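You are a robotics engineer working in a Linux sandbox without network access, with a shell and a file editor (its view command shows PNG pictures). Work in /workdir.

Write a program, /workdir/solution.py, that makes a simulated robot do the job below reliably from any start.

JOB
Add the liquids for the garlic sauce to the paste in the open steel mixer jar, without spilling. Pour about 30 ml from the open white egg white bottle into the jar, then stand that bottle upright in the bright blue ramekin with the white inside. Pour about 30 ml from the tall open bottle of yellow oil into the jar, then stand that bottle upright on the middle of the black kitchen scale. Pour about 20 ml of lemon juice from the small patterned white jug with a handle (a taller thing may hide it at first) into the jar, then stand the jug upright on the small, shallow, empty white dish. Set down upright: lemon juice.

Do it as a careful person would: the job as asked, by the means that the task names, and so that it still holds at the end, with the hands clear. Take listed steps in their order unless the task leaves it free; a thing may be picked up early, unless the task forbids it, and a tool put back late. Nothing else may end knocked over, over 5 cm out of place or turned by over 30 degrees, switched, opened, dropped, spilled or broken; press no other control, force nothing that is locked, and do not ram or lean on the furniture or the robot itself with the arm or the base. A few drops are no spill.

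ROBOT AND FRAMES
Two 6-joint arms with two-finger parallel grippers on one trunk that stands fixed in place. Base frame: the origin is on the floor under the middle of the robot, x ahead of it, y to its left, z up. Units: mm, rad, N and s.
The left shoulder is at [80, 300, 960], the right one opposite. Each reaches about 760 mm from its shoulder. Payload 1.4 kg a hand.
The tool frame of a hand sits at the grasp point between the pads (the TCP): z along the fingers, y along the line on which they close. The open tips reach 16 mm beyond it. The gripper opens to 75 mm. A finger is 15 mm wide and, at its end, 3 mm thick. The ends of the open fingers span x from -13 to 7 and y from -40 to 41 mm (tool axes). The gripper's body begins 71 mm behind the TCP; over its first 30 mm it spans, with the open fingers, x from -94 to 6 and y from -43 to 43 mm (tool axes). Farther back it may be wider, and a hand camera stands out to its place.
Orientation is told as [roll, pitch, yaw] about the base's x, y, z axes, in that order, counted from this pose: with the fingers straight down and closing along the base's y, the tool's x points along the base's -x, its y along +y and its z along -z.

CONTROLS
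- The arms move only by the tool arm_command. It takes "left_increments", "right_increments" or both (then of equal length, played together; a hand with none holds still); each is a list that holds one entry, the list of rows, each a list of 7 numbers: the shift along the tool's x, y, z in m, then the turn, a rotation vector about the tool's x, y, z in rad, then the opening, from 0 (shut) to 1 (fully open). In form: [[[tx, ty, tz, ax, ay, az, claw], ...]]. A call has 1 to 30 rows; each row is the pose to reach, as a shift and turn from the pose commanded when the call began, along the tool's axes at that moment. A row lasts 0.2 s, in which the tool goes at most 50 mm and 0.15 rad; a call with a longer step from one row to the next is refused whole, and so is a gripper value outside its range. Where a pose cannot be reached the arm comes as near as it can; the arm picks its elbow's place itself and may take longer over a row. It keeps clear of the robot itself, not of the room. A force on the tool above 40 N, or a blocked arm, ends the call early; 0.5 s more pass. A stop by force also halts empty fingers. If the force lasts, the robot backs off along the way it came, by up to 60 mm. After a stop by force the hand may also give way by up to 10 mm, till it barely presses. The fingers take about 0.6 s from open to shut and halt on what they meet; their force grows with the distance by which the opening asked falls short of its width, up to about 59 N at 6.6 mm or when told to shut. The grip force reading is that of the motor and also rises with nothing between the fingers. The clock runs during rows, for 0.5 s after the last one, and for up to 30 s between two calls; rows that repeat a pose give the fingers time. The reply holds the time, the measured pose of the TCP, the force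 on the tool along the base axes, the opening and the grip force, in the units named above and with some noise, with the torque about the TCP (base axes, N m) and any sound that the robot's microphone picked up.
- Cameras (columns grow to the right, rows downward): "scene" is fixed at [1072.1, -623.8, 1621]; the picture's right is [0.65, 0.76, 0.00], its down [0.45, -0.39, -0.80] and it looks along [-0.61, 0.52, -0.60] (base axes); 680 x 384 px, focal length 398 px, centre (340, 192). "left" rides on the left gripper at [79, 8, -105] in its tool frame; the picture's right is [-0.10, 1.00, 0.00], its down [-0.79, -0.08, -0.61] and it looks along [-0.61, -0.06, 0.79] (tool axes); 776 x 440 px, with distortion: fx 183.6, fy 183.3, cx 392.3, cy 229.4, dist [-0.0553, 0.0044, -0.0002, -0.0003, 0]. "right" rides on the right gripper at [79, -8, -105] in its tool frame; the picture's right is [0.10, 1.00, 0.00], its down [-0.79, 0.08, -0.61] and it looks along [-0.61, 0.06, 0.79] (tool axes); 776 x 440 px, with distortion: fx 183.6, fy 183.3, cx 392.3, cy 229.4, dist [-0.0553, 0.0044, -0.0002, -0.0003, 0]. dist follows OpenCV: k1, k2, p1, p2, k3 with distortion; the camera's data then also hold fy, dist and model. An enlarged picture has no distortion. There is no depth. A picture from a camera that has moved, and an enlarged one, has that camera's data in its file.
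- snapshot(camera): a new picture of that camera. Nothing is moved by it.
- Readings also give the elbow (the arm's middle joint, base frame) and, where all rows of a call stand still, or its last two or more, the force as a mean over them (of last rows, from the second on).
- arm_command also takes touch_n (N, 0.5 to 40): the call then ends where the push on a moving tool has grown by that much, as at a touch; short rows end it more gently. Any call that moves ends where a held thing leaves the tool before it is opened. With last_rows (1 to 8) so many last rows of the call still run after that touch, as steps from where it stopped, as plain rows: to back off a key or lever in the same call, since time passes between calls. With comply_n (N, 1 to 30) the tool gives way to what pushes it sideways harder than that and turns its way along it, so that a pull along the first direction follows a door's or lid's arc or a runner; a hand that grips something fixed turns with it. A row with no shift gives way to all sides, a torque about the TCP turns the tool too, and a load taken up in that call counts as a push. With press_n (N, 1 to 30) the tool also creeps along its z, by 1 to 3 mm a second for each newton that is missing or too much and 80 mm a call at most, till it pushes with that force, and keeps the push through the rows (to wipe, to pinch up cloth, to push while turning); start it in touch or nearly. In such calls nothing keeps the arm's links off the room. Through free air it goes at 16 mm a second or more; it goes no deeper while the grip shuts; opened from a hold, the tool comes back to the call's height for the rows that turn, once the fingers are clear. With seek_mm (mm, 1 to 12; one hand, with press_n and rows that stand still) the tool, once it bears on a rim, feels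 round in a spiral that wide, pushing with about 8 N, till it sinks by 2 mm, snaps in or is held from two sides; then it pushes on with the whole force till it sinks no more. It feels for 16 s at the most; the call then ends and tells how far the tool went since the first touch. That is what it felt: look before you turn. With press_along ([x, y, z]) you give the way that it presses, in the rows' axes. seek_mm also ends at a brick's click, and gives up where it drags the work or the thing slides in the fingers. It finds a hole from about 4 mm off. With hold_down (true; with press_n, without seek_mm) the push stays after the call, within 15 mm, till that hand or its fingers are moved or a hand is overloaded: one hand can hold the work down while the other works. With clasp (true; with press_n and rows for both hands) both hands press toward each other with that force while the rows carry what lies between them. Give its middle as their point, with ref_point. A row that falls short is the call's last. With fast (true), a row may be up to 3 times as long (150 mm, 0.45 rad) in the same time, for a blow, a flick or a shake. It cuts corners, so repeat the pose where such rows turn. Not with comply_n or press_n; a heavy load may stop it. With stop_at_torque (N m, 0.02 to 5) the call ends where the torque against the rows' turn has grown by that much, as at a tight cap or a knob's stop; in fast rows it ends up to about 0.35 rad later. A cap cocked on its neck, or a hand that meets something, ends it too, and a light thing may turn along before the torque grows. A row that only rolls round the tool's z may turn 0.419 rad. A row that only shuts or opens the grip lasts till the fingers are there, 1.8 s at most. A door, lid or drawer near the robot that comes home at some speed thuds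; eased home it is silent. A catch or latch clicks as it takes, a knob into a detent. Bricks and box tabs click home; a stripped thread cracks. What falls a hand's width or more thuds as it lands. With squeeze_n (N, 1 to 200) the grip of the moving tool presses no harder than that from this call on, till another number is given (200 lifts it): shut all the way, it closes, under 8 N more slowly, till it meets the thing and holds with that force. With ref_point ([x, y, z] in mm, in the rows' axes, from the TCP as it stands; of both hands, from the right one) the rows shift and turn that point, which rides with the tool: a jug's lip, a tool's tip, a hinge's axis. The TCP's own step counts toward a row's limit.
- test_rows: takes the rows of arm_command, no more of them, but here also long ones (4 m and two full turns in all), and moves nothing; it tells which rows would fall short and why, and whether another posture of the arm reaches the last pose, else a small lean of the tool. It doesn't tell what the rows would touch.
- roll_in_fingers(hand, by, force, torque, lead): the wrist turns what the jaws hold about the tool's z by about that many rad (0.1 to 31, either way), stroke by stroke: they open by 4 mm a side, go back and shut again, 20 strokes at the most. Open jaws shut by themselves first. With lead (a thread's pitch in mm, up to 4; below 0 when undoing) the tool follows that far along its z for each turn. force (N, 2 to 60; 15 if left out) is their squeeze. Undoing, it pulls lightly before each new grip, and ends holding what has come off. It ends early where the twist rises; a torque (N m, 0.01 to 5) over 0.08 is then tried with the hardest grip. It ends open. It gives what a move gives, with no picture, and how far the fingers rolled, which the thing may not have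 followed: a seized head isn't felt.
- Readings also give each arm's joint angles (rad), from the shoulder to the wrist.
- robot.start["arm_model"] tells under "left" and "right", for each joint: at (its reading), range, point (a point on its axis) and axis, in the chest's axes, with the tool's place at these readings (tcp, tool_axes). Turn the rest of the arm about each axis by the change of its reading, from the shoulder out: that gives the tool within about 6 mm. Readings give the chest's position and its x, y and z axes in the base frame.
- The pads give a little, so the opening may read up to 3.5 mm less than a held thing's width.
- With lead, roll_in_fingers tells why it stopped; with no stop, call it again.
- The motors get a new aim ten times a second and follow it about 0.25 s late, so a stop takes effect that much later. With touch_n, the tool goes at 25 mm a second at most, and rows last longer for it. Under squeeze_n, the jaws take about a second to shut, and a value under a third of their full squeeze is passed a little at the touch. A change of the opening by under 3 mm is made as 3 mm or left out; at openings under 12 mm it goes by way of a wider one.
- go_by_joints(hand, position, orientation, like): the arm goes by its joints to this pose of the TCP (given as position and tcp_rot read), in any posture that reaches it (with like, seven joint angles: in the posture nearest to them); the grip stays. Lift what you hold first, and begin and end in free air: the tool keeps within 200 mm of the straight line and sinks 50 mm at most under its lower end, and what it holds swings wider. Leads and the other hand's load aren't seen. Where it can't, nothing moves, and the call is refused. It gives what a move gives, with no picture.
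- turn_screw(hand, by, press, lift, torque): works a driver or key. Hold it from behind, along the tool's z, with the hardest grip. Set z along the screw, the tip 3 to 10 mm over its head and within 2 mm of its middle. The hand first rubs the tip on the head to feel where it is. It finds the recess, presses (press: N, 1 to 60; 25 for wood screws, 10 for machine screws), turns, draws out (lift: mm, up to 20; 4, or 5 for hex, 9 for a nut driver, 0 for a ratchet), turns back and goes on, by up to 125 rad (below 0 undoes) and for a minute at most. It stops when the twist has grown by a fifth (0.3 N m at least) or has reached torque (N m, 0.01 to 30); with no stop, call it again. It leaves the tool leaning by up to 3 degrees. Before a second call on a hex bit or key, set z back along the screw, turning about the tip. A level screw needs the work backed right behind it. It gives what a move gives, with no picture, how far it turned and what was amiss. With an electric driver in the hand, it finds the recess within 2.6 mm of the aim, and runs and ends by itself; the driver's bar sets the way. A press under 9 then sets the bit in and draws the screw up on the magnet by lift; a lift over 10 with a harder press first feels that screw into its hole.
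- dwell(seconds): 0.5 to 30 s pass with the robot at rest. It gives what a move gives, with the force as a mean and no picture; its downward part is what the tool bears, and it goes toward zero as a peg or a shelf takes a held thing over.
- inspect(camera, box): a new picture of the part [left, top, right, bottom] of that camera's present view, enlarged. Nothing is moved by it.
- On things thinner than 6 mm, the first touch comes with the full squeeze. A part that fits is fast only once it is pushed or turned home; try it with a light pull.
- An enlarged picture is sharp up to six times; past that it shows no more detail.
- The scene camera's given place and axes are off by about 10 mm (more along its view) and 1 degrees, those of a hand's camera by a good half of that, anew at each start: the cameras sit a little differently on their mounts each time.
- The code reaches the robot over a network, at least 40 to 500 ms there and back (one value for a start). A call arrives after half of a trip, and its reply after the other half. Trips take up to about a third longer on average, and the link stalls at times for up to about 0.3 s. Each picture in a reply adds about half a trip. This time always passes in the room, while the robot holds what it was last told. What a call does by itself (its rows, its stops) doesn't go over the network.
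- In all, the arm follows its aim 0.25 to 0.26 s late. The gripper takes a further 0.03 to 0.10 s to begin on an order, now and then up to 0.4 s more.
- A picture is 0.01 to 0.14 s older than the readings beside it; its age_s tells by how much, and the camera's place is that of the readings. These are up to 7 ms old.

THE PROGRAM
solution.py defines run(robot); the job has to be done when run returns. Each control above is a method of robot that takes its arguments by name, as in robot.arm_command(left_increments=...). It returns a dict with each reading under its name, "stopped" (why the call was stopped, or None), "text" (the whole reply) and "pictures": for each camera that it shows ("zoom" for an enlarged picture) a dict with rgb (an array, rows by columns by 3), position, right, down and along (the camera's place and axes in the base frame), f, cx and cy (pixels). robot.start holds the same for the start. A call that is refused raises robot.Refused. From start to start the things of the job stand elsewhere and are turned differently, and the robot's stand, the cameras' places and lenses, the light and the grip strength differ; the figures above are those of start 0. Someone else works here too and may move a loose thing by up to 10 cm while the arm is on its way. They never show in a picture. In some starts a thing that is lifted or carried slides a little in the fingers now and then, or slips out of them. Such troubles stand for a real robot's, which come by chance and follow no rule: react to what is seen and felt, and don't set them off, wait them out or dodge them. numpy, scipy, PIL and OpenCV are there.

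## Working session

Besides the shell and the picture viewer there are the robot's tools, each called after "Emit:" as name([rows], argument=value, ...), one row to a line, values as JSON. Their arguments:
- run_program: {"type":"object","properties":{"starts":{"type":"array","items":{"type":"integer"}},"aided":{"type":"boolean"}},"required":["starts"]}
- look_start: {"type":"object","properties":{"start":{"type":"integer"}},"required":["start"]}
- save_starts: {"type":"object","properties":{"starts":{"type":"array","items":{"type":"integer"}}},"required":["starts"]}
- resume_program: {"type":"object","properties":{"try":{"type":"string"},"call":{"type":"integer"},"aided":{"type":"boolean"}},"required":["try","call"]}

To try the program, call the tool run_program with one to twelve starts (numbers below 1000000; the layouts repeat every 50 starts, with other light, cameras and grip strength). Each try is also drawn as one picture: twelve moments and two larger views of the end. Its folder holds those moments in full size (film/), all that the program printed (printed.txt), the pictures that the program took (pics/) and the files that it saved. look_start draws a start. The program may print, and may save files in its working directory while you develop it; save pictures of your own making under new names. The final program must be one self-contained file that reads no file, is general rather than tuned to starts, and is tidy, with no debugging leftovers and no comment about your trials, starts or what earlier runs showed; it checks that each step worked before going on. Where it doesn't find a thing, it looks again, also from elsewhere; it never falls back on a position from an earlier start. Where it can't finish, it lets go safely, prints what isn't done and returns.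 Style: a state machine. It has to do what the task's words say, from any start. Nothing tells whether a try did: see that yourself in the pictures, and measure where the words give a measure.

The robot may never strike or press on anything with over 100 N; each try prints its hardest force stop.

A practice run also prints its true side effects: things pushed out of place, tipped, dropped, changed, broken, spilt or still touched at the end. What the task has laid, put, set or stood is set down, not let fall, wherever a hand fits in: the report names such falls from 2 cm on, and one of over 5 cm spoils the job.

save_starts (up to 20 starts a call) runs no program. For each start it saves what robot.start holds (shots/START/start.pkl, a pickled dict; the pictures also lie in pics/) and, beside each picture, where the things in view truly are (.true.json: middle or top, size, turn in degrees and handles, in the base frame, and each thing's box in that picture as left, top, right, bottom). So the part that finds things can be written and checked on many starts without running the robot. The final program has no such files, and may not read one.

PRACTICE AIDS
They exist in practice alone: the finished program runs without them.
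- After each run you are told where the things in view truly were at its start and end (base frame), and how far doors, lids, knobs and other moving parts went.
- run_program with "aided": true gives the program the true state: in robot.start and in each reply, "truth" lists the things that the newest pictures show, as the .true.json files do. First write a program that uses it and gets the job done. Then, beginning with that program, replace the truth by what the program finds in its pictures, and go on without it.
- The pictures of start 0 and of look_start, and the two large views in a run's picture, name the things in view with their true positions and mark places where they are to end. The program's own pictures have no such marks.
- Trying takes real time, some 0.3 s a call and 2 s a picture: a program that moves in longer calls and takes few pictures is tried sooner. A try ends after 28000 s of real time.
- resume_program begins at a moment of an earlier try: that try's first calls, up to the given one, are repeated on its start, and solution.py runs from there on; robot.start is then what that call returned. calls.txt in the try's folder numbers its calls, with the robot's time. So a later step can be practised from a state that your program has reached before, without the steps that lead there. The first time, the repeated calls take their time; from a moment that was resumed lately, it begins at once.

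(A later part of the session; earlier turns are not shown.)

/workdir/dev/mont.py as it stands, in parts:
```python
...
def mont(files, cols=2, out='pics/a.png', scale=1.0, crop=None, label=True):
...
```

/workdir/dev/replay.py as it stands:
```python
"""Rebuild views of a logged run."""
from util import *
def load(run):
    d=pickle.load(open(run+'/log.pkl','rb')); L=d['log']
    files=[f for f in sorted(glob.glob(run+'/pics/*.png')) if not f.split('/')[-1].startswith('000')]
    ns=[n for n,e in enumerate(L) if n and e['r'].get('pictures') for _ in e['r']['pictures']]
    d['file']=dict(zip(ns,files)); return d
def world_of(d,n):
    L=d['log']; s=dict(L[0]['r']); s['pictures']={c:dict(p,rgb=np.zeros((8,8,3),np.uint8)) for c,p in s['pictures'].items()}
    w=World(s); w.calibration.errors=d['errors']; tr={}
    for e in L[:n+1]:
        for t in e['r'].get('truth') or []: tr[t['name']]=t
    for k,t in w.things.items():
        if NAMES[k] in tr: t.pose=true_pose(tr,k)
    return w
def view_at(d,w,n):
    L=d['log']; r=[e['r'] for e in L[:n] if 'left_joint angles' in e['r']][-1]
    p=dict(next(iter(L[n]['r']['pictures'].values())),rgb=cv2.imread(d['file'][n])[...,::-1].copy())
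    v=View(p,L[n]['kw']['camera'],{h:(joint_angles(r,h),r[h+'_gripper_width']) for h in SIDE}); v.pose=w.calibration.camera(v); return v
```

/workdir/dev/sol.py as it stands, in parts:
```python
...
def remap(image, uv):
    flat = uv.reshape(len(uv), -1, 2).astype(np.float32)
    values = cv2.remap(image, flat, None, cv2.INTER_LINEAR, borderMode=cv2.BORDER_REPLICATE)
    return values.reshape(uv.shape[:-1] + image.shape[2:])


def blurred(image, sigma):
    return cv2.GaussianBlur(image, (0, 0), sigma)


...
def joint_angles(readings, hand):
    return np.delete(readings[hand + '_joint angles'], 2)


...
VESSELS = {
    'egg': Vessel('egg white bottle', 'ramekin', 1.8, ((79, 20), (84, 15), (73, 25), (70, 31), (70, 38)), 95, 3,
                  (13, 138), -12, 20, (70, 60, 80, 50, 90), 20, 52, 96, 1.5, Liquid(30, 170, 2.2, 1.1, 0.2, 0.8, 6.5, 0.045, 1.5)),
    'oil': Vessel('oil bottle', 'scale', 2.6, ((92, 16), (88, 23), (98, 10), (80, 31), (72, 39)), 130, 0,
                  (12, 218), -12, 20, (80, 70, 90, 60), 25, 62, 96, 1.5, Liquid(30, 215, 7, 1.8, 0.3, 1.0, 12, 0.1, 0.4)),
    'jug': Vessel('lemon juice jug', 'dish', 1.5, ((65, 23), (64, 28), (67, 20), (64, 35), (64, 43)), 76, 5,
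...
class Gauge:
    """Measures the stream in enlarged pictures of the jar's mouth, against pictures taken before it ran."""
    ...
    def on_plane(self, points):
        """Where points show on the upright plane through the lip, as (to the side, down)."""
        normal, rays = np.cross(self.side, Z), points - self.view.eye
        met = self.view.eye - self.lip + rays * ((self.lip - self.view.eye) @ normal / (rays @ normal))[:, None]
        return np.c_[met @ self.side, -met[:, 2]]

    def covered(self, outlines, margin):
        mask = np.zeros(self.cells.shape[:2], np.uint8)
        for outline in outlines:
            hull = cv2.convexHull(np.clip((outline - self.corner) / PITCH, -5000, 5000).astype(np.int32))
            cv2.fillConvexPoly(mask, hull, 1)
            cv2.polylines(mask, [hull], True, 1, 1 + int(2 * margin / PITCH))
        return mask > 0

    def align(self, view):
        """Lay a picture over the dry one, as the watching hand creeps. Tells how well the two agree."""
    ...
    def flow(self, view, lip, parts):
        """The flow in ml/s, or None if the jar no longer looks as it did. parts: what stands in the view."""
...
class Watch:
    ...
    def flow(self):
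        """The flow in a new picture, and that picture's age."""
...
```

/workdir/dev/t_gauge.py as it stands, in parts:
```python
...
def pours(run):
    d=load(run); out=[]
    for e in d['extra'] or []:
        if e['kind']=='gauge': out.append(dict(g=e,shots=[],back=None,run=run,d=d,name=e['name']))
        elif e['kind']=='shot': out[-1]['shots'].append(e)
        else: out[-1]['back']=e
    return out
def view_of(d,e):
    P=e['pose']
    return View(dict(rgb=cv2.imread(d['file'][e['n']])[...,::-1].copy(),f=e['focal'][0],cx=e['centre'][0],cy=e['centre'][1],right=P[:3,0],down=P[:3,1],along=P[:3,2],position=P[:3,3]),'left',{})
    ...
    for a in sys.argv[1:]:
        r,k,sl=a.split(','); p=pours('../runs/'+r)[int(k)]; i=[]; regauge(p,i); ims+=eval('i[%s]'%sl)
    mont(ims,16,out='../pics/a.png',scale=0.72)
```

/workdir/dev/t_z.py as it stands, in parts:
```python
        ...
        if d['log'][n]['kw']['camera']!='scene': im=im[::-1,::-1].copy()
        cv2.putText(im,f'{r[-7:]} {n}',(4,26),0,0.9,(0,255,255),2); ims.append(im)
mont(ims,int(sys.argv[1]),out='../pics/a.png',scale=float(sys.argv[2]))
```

```bash
cd /workdir/dev; cat > t_diff.py <<'E'
from t_gauge import *
ims=[]
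for a in sys.argv[2:]:
    r,k,sl=a.split(','); p=pours('../runs/'+r)[int(k)]
    g=Gauge(view_of(p['d'],p['g']),p['g']['jar'],p['g']['lip'],VESSELS[p['name']].liquid); i=[]
    for e in p['shots']:
        v=view_of(p['d'],e); f=g.flow(v,e['lip'],e['parts'])
        ch=(g.latest-g.dry)[...,0]; hp=blurred(ch,0.7)-blurred(ch,5)
        im=np.clip(128+hp*700,0,255).astype(np.uint8); im=np.dstack([im]*3); im[~(g.free&g.mouth)]//=np.array([1,1,2],np.uint8)
        im=np.vstack([remap(v.rgb,g.pixels)[...,::-1],im])[:,45:195].copy(); cv2.putText(im,f"{e['tilt']:.1f} {f if f is None else round(f,1)}",(2,14),0,0.5,(0,255,255),1); i.append(im)
    ims+=eval('i[%s]'%sl)
mont(ims,int(sys.argv[1]),out='../pics/a.png',scale=1.0)
E
python3 t_diff.py 11 020_start3,1,-11: 021_start28,2,-11:
```

```text
(no output)
```

View /workdir/pics/a.png

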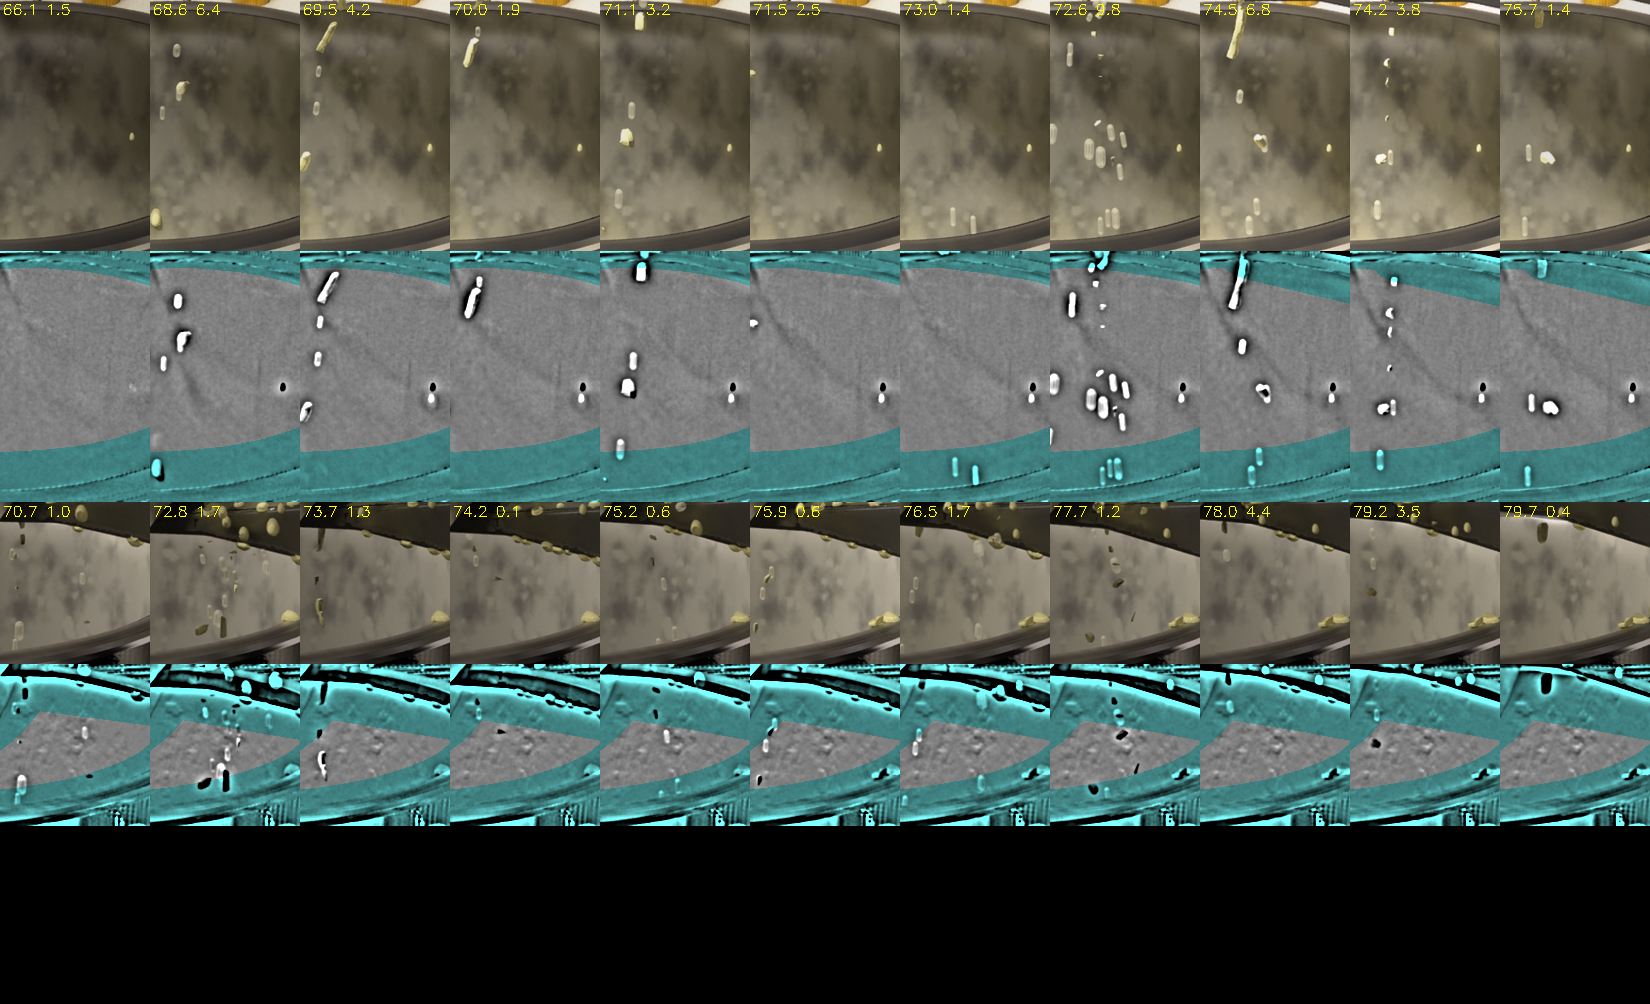

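```bash
cd /workdir/dev; python3 t_diff.py 11 021_start2,0,-11: 022_start100,0,-14:-3 020_start51,0,-11:
```

```text
(no output)
```

View /workdir/pics/a.png

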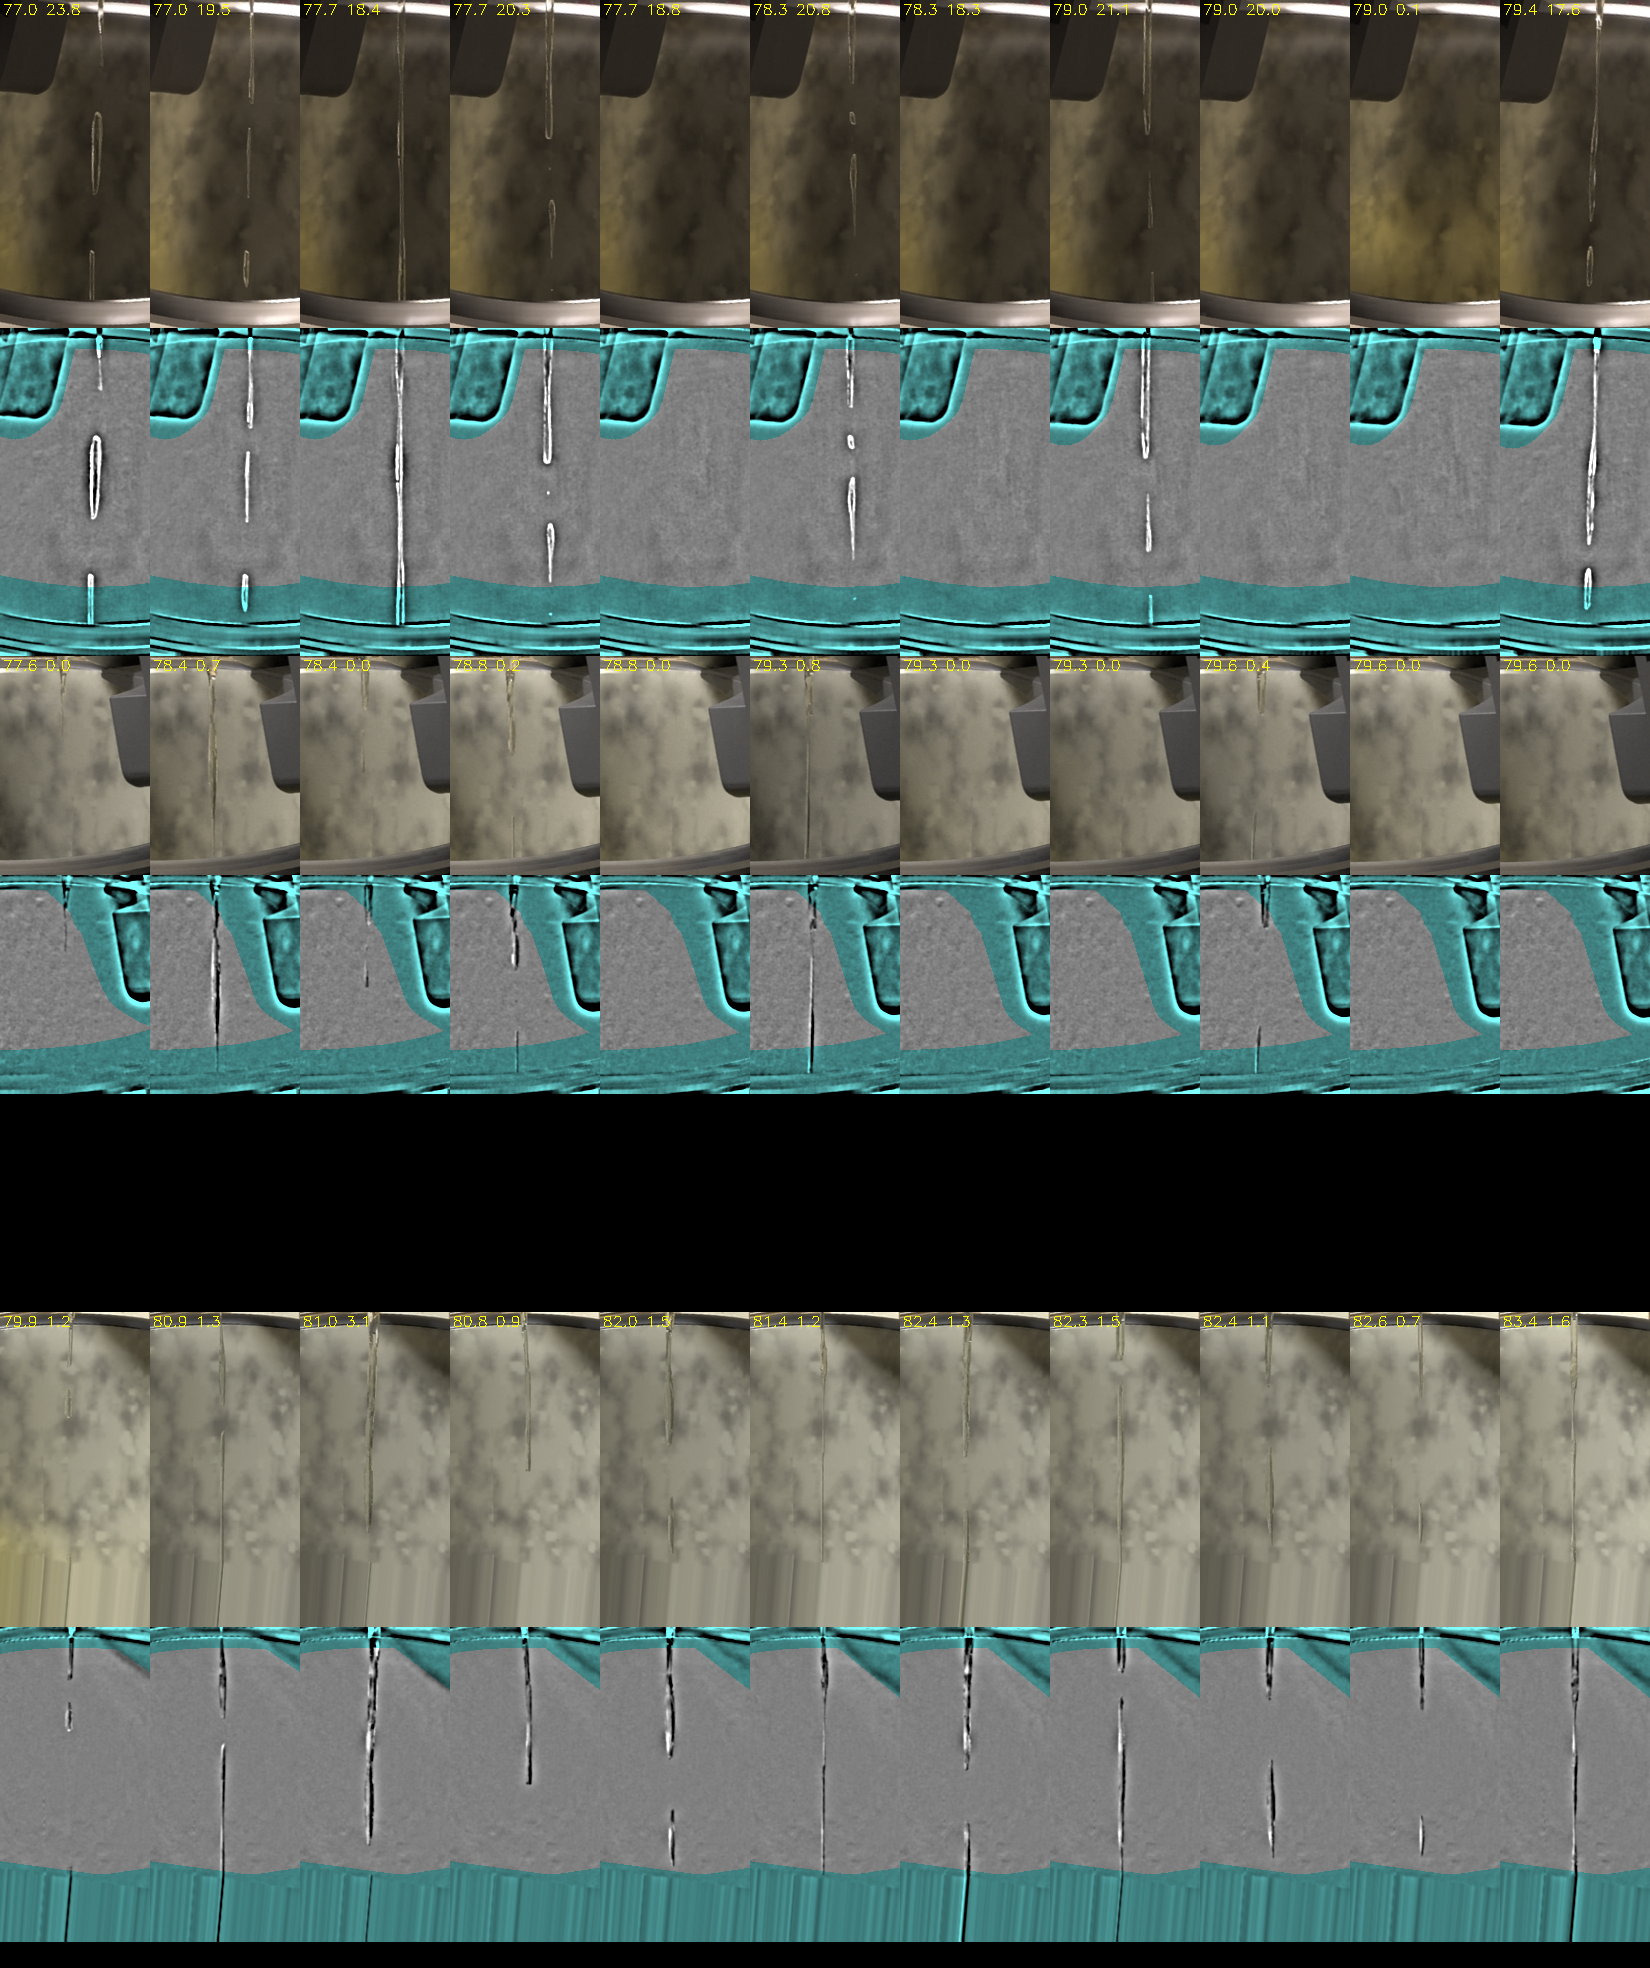

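```bash
cd /workdir/dev; python3 t_diff.py 12 022_start2,0,-24::2 021_start28,1,-12: && python3 -c "
import cv2; a=cv2.imread('../pics/a.png'); cv2.imwrite('../pics/a.png',cv2.resize(a,None,fx=.8,fy=.8,interpolation=cv2.INTER_AREA))"; grep -E '^ *[0-9]+    t ' ../runs/022_start2/notes.txt | head -33 | awk '{printf "%s/%s/%s/%s/%s  ", $3,$7,$9,$11,$13} END {print ""}'
```

```text
125.70/68.11/0.00/0.00/0.00  127.40/71.17/0.00/0.00/0.00  129.10/74.60/0.00/0.00/0.00  130.90/77.50/0.00/0.00/0.00  132.60/80.41/0.00/0.00/0.00  134.30/83.52/0.00/0.06/0.02  135.30/84.36/0.00/0.05/0.02  136.20/84.76/0.00/0.02/0.01  137.10/85.16/0.00/0.02/0.01  138.00/85.68/0.00/0.05/0.01  138.90/86.30/0.00/0.09/0.02  139.90/86.30/0.00/0.02/0.03  140.80/86.88/0.00/0.06/0.01  141.70/87.38/1.71/1.99/0.48  142.60/87.45/0.81/2.27/2.39  143.60/87.45/1.38/1.65/4.41  144.50/87.38/0.41/0.92/5.32  145.40/87.38/1.20/0.74/6.35  146.40/87.49/0.50/1.12/7.05  147.50/87.49/0.14/0.85/8.12  148.40/87.56/0.03/0.94/8.78  149.60/88.09/0.18/4.88/11.15  150.50/88.09/0.61/3.36/14.36  151.40/88.09/0.38/2.36/17.10  152.30/88.09/0.64/1.75/19.10  153.40/88.09/0.24/1.25/21.02  154.30/88.09/0.87/1.02/21.82  155.30/88.09/0.56/0.81/22.69  156.20/88.12/0.84/0.80/23.16  157.20/88.12/0.22/0.67/24.04  158.10/88.12/0.17/0.57/24.65  159.00/88.61/0.30/2.47/25.47  160.00/88.67/1.92/2.93/28.72  
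```

View /workdir/pics/a.png

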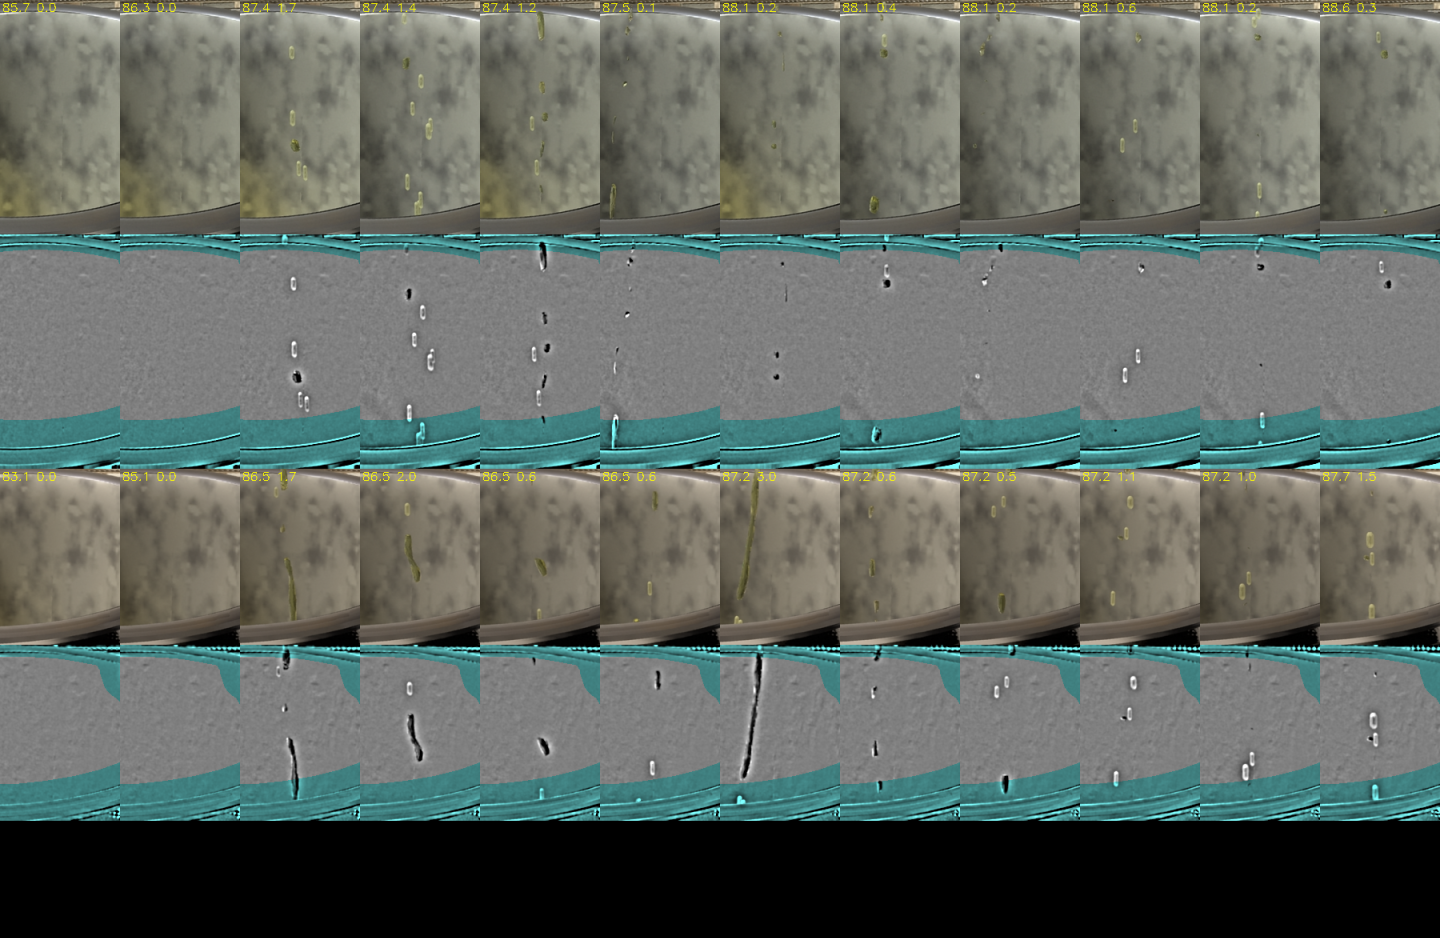

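```bash
cd /workdir/dev; python3 - <<'E'
from replay import *
d=load('../runs/022_start100'); L=d['log']
for n in (99,100,102,104,153,155,156,157):
    e=L[n]
    if e['name']!='arm_command': print(n,e['name']); continue
    k=[k for k in e['kw'] if k.endswith('increments')]
    print(n,k,len(e['kw'][k[0]][0]),np.round(joint_angles(e['r'],'right'),3),e['r']['right_position'],[ (a,b) for a,b in e['r'].items() if 'reach' in a])
print(d['errors']['right'][:6]/DEG, d['errors']['right'][6:9])
E
sed -n '/^ *36[0-9] STATE carry_to_goal/,$p' ../runs/022_start6/notes.txt | head -40 | cut -c1-150; grep -nE 'STATE (carry_to_goal|set_down|release)|SLID|over|down|seated|closed' ../runs/022_start6/notes.txt | cut -c1-150
```

```text
99 ['right_increments'] 5 [ 0.23  0.21  1.4   0.21  0.97 -0.24] [549.5, -96.1, 1172.8] []
100 ['left_increments'] 12 [ 0.23  0.22  1.4   0.21  0.97 -0.24] [549.7, -95.8, 1173.5] []
102 ['right_increments'] 12 [ 0.35  0.78  0.58  0.42  1.35 -1.06] [686.8, -70.5, 1184.0] []
104 ['right_increments'] 6 [ 0.36  0.92  0.41  0.6   1.44 -1.18] [698.7, -78.2, 1139.5] []
153 ['right_increments'] 1 [ 0.42  0.66  1.11  0.01  1.59 -1.55] [689.6, -73.2, 1126.5] []
155 ['right_increments'] 3 [ 0.4   0.69  0.97  0.18  1.54 -1.41] [691.4, -76.2, 1126.0] []
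156 ['right_increments'] 4 [ 0.4   0.69  0.97  0.18  1.54 -1.41] [691.4, -76.3, 1126.0] []
157 ['right_increments'] 19 [ 0.35  0.93  0.27  0.63  1.41 -1.14] [692.7, -82.2, 1182.6] [('right hand out of reach, approached as far as the arm can', 'row 7 (row 7: the arm is stretched; short by 15.0 mm and 0.087 rad)')]
[-0.17  0.21  0.68  3.19 -0.15  2.94] [15.49 -5.3   2.41]
25: 42 closed 59.70
33: 48 STATE carry_to_goal 66.80
39: 57 STATE set_down 72.10
41: 58 SLID [-0.8 -2.   0.6] [-1.7  1.5  2.2]
43: 61 over [ 0.  -0.5  7.   0.1 -0.1 -0. ]
44: 63 down [ 0.4  0.  -2.1  0.1 -0.1 -0.1] [-0.   0.   0.1 -0.  -0.1 -0.1]
45: 63 STATE release 77.90
48: 66 seated [-5.7  1.3  1.5] 3.98
62: 86 closed 48.30
68: 89 STATE carry_to_goal 102.10
76:103 STATE set_down 110.10
79:111 over [-1.  -0.6  4.3  0.1  0.3  0.2]
80:113 down [ 2.  -1.1  1.8  0.1 -0.7 -0.2] [ 0.1  0.2  0.5  0.1  0.  -0.2]
81:113 STATE release 120.50
84:116 seated [ 6.9 -1.8  2.1] 0.91
97:136 closed 48.30
110:151 SLID [  2.6 -10.4  -0.9] [-1.2 -0.9  2.7]
112:151 STATE tip_over 155.70
114:153 SLID [-2.5 10.4  1.8] [ 2.9  1.7 -2.4]
129:177 STATE carry_to_goal 175.00
133:184 SLID [22.9 14.3  7.1] [ 0.8 -0.2 -1.6]
138:192 STATE set_down 187.00
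141:197 over [ 0.5  0.8  5.9  0.3  0.  -0.1]
142:199 down [ -5.8   1.4 -15.6   0.3   2.9  -0.1] [-0.2 -0.5 -0.1 -2.3 -0.4 -0. ]
143:199 STATE release 194.10
146:202 seated [ -6.2 -10.8   2.6] 2.53
159:221 closed 48.30
173:236 STATE tip_over 228.90
175:238 SLID [ 1.6 -0.8 -2.2] [ 1.9 -1.6  2.1]
198:278 STATE carry_to_goal 257.10
206:293 STATE set_down 269.90
209:298 over [ 0.2 -0.4  5.   0.4  0.2  0.1]
210:300 down [ 3.2  0.5  1.4 -0.  -0.7 -0.1] [-0.2 -0.1  0.6  0.2 -0.2 -0.1]
211:300 STATE release 276.90
214:303 seated [ 6.4 -2.1  1.6] 2.95
227:322 closed 50.20
241:337 STATE tip_over 313.30
243:339 SLID [ 6.  -0.8 -1.1] [ 1.3 -2.4  2.9]
256:359 STATE carry_to_goal 331.40
260:366 SLID [41.1  1.9 38.4] [ 1.1 10.2 -2.1]
266:377 STATE set_down 344.50
269:381 over [-0.2 -0.7  5.1 -0.3  0.1 -0.2]
270:383 down [ -5.4   0.2 -16.9   0.4   3.1   0.1] [ 0.1 -0.6 -0.2 -2.4  0.2  0. ]
271:383 STATE release 350.60
276:389 STATE recover 353.80
282:399 STATE recover 357.90
288:409 STATE recover 362.20
294:419 STATE recover 366.60
```

```bash
cd /workdir/dev; grep -E ' (held|SLID|closed) ' ../runs/022_start6/notes.txt | cut -c1-130; cat > t_held.py <<'E'
from replay import *
import sys
ims=[]
for a in sys.argv[2:]:
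    r,ns=a.split(':'); d=load('../runs/'+r)
    for n in eval('['+ns+']'):
        im=cv2.imread(d['file'][n])[::-1,::-1]; im=cv2.resize(im[70:350,230:550],None,fx=1.25,fy=1.25,interpolation=cv2.INTER_CUBIC)
        cv2.putText(im,f'{r[-7:]} {n}',(4,20),0,0.7,(0,255,255),2); ims.append(im)
mont(ims,int(sys.argv[1]),out='../pics/a.png')
E
python3 t_held.py 4 022_start6:137,151,153,184,323,339,366,378
```

```text
 42 closed 59.70
 46 held [0.38] 0.64 [-3.8 -1.4  3.5 -3.1  2.7 -0. ] 0.00 59.70
 48 held [0.43 0.27 0.26 0.28] 0.63 [-4.1 -0.9  3.5 -1.5  3.9  0. ] 2.34 59.70
 54 held [0.43 0.27 0.25 0.26] 0.63 [-4.7 -0.6  3.5 -1.3  4.4  0. ] 2.34 59.70
 58 held [0.39 0.26 0.37 0.29] 0.62 [-4.8 -0.9  3.9 -1.3  4.6  0. ] 2.06 59.40
 58 SLID [-0.8 -2.   0.6] [-1.7  1.5  2.2]
 86 closed 48.30
 87 held [0.60] 0.86 [-0.2  0.4 -0.4 -1.2  1.1  0. ] 0.00 48.30
 89 held [0.68 0.65 0.13 0.18] 0.86 [-0.8  0.8  0.1  0.2  0.8  0. ] 2.13 48.30
 95 held [0.68 0.68 0.12 0.16] 0.85 [-0.8  0.7 -0.  -0.1  1.1  0. ] 2.13 48.30
104 held [0.67 0.67 0.14 0.13] 0.90 [-1.6 -0.1  0.4 -0.4  1.5 -0. ] 1.88 48.30
136 closed 48.30
137 held [0.59] 0.81 [-2.6 -0.7 -1.8  2.5 -0.7  0. ] 0.00 48.30
139 held [0.70 0.70 0.14 0.13] 0.96 [-1.5 -0.3 -1.4  2.5 -1.5 -0. ] 2.06 48.30
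151 held [0.36 0.00 0.00 0.00] 0.27 [ 3.  -5.6 -3.6  4.9  1.7  0. ] 1.58 48.30
151 SLID [  2.6 -10.4  -0.9] [-1.2 -0.9  2.7]
153 held [0.51 0.24 0.17 0.17] 0.97 [-6.6  0.7 -4.5 -0.3 -2.9  0.1] 1.71 48.30
153 SLID [-2.5 10.4  1.8] [ 2.9  1.7 -2.4]
184 held [0.38 0.40 0.46 0.49] 0.43 [-13.9   3.4 -25.7   1.8  -1.9  -0. ] 2.06 48.30
184 SLID [22.9 14.3  7.1] [ 0.8 -0.2 -1.6]
193 held [0.16 0.13 0.12 0.19] 1.00 [-5.1 -1.8  4.7  3.9  1.1 -0. ] 1.84 48.30
221 closed 48.30
222 held [0.63] 0.82 [ 1.1  0.6  0.2  0.2 -1.5 -0. ] 0.00 48.30
224 held [0.66 0.65 0.16 0.15] 0.99 [ 0.7  0.7 -0.3  0.3 -2.5 -0. ] 1.72 48.30
236 held [0.42 0.41 0.17 0.13] 0.99 [ 0.  -0.5 -0.3  1.4 -1.1 -0. ] 2.19 48.30
238 held [0.52 0.52 0.24 0.14] 1.00 [-0.4  0.3 -1.   4.3 -0.8  0. ] 2.08 48.30
238 SLID [ 1.6 -0.8 -2.2] [ 1.9 -1.6  2.1]
285 held [0.43 0.44 0.16 0.12] 0.83 [ 0.4  0.3 -0.1  0.3 -1.4  0. ] 1.52 48.30
294 held [0.62 0.62 0.18 0.07] 0.99 [ 1.2  0.2  0.1 -0.5 -0.2  0. ] 1.75 48.30
322 closed 50.20
323 held [0.67] 0.63 [ 0.6  0.6  0.   0.6 -1.1  0. ] 0.00 50.20
325 held [0.67 0.67 0.23 0.13] 0.98 [ 0.1  0.8 -0.3  0.6 -1.9  0. ] 2.29 50.20
337 held [0.47 0.46 0.18 0.23] 0.66 [0.5 5.3 1.8 3.3 0.4 0. ] 2.24 50.20
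339 held [0.52 0.52 0.43 0.15] 1.00 [ 0.7 -2.4 -4.   5.   0.1  0. ] 2.83 48.30
339 SLID [ 6.  -0.8 -1.1] [ 1.3 -2.4  2.9]
366 held [0.34 0.35 0.51 0.67] 0.49 [  1.    0.  -54.1  -9.1   2.   -0.1] 1.15 48.30
366 SLID [41.1  1.9 38.4] [ 1.1 10.2 -2.1]
378 held [0.14 0.10 0.22 0.22] 0.72 [  5.2   1.9 -33.6   0.7  -1.7   0. ] 1.81 48.10
```

View /workdir/pics/a.png

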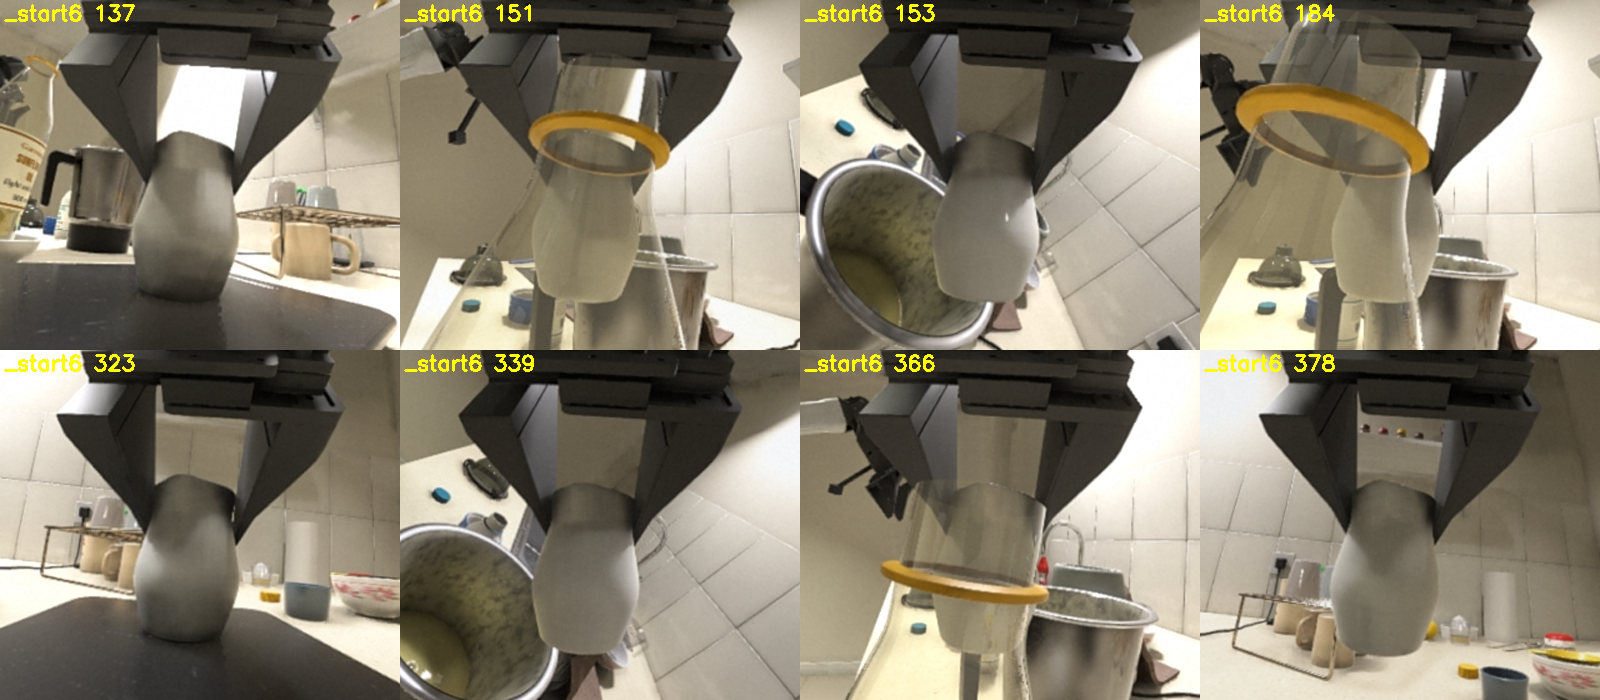

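```bash
cd /workdir/dev; cat > t_cache.py <<'E'
from t_gauge import *
import glob,os
os.makedirs('/workdir/cache',exist_ok=True)
for r in sorted(glob.glob('../runs/'+sys.argv[1]+'*')):
    if not os.path.exists(r+'/log.pkl'): continue
    for k,p in enumerate(pours(r)):
        if not p['shots']: continue
        g=Gauge(view_of(p['d'],p['g']),p['g']['jar'],p['g']['lip'],VESSELS[p['name']].liquid); F=[]
        for e in p['shots']:
            g.free&=~g.covered([g.on_plane(part) for part in e['parts']],9)
            q=g.align(view_of(p['d'],e))
            F.append(dict(latest=g.latest.astype(np.float16),clear=g.free&g.mouth,q=q,drift=g.drift.copy(),falls=g.falls+e['lip'][2]-g.lip[2],**{a:e[a] for a in('tilt','t','began','pause','age','n')}))
        pickle.dump(dict(name=p['name'],dry=g.dry,frames=F,back=p['back'],g={a:p['g'][a] for a in('t','tilt')}),open(f'/workdir/cache/{r[8:]}_{k}.pkl','wb'))
E
python3 t_cache.py 02; cat > t_feat.py <<'E'
from util import *
import glob,sys
for f in sorted(glob.glob('/workdir/cache/*.pkl')):
    p=pickle.load(open(f,'rb')); out=[]
    for fr in p['frames']:
        ch=fr['latest'].astype(np.float32)-p['dry']; c=fr['clear']
        sy=3.0 if p['name']=='egg' else 1.5
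        hp=cv2.GaussianBlur(ch[...,0],(0,0),0.7,sigmaY=sy)-cv2.GaussianBlur(ch[...,0],(0,0),2.2,sigmaY=sy)
        if c.sum()<50: out.append('-'); continue
        noise=1.48*np.median(np.abs(hp[c])); top=np.sort(np.abs(hp[c]))[-6]
        out.append(f'{top*1000:.0f}')
    print(f[15:-4],p['name'],f'noise {noise*1000:.1f} q {fr["q"]:.2f} dr {fr["drift"]}',' '.join(out))
E
python3 t_feat.py
```

```text
020_start3_0 jug noise 3.0 q 0.79 dr [-1.4   0.93] 16 14 11 12 195 173 130 371 266 303 251 274 204
020_start3_1 jug noise 3.0 q 0.72 dr [-2.89  1.06] 68 33 30 44 29 25 245 246 247 244 256 252 253 253 266 251
020_start51_0 egg noise 1.5 q 0.84 dr [-1.21  2.4 ] 8 5 5 7 8 9 9 164 204 169 91 132 161 170 136 105 132 134 123 129 142
020_start51_1 egg noise 1.4 q 0.89 dr [-1.95 -0.44] 4 4 5 5 8 6 5 5 5 5 7 179 137 174 150 97 140 183 178 144 239 182 166 151 138 145 192
021_start10_0 egg noise 3.4 q 0.83 dr [ 2.88 -0.31] 15 13 12 12 106 204 12 214 123 140 160 176 194 12 242
021_start10_1 oil noise 5.2 q 0.75 dr [-2.89 -6.91] 18 50 178 148 32 17 39 133 21 113 138 117 176 142 118 132 214 99 103 112 185 114
021_start10_2 jug noise 4.9 q 0.79 dr [-5.26  4.21] 20 16 16 16 17 16 119 103 164 111 121 192 146 147 154 133 92 53 103 96 81 106 123 100 57
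021_start10_3 jug noise 4.4 q 0.88 dr [-1.87  0.55] 16 17 18 18 19 17 16
021_start10_4 jug noise 4.0 q 0.92 dr [-2.14 -1.64] 16 13 14 14 13
021_start28_0 egg noise 3.5 q 0.77 dr [4.26 4.39] 11 10 13 13 12 13 13 84 12 131 148 13 184 151 167 138 252
021_start28_1 oil noise 2.3 q 0.83 dr [-4.34 -6.08] 9 10 8 12 9 12 10 129 174 122 110 187 141 105 94 95 91
021_start28_2 jug noise 3.8 q 0.67 dr [-3.8  10.98] 7 7 8 8 193 99 116 74 103 75 73 80 169 187 66 77 197 69 158 22 94 22
021_start2_0 egg noise 2.7 q 0.66 dr [1.95 5.3 ] 14 15 15 13 12 11 204 14 321 408 198 285 241 11 204 11 230 11 10 270
021_start5_0 egg noise 6.5 q 0.67 dr [2.46 8.77] 26 22 23 23 22 23 29 22 26 24 25 25 28 25 27 26 23 28 34
022_start100_0 egg noise 2.4 q 0.83 dr [-4.71  5.59] 9 8 9 9 8 8 10 11 14 53 209 72 113 9 231 9 11 114 11 10 105 11 9
022_start2_0 oil noise 2.8 q 0.84 dr [-3.86  5.93] 12 11 10 11 12 13 12 12 12 12 13 12 15 126 120 125 120 147 147 122 47 104 176 105 161 82 133 95 120 93 89 109 148
022_start2_1 oil noise 2.7 q 0.87 dr [-4.11  5.54] 12 14 12 12 13 11 13 13 14 14 13 14 13 13 15 19 128 117 80 71 76 102 119 121 182 136 103 140 100 158 81 93 94 87 99 93 89 95 100 96
022_start2_2 oil noise 2.7 q 0.87 dr [-5.15  8.77] 11 14 12 11 13 14 13 14 14 15 14 13 12 14 14 14 14 14 15 13 73 14 68 98 100 102 57 67 134 249 161 98 157 161 139 174 291 118 103 97 129 102 130 160
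022_start3_0 jug noise 3.1 q 0.78 dr [-1.57  5.43] 11 13 14 15 12 12 15 14 14 15 15 14 15 15 18 17 19 17 99 190
022_start3_1 jug noise 2.2 q 0.82 dr [-0.45  3.23] 11 14 11 12 11 12 13 12 13
022_start3_2 jug noise 2.2 q 0.86 dr [-1.15  4.53] 10 10 9 8 10 9 13 9 11 10 11 10 13 12 14 12 12 11 11 10
022_start6_0 jug noise 3.6 q 0.64 dr [-1.55  0.73] 17 19 20 19 18 19 19 20 18
022_start6_1 jug noise 3.2 q 0.77 dr [-2.67 -1.65] 13 13 14 14 16 16 18 16 16 21 17 18 18 19 20 19 20
022_start6_2 jug noise 3.3 q 0.74 dr [-1.    1.57] 26 29 30 26 26 24 27
```

```bash
cd /workdir/dev; cat > t_cv.py <<'E'
from util import *
import sys
ims=[]
for a in sys.argv[3:]:
    f,sl=a.split(','); p=pickle.load(open(f'/workdir/cache/{f}.pkl','rb'))
    for fr in eval(f"p['frames'][{sl}]"):
        L=fr['latest'].astype(np.float32); ch=(L-p['dry'])[...,0]; hp=blurred(ch,0.7)-blurred(ch,4)
        im=np.clip(128+hp*800,0,255).astype(np.uint8); im=np.dstack([im]*3); im[~fr['clear']]//=np.array([1,1,2],np.uint8)
        raw=np.clip((np.exp(L[...,0])-24)*1.3,0,255).astype(np.uint8)
        im=np.vstack([np.dstack([raw]*3),im])[:,35:205].copy(); cv2.putText(im,f"{fr['tilt']:.1f}",(2,14),0,0.5,(0,255,255),1); ims.append(im)
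mont(ims,int(sys.argv[1]),out='../pics/a.png',scale=float(sys.argv[2]))
E
python3 t_cv.py 9 0.9 021_start5_0,-18::2 021_start10_1,0:9
```

```text
(no output)
```

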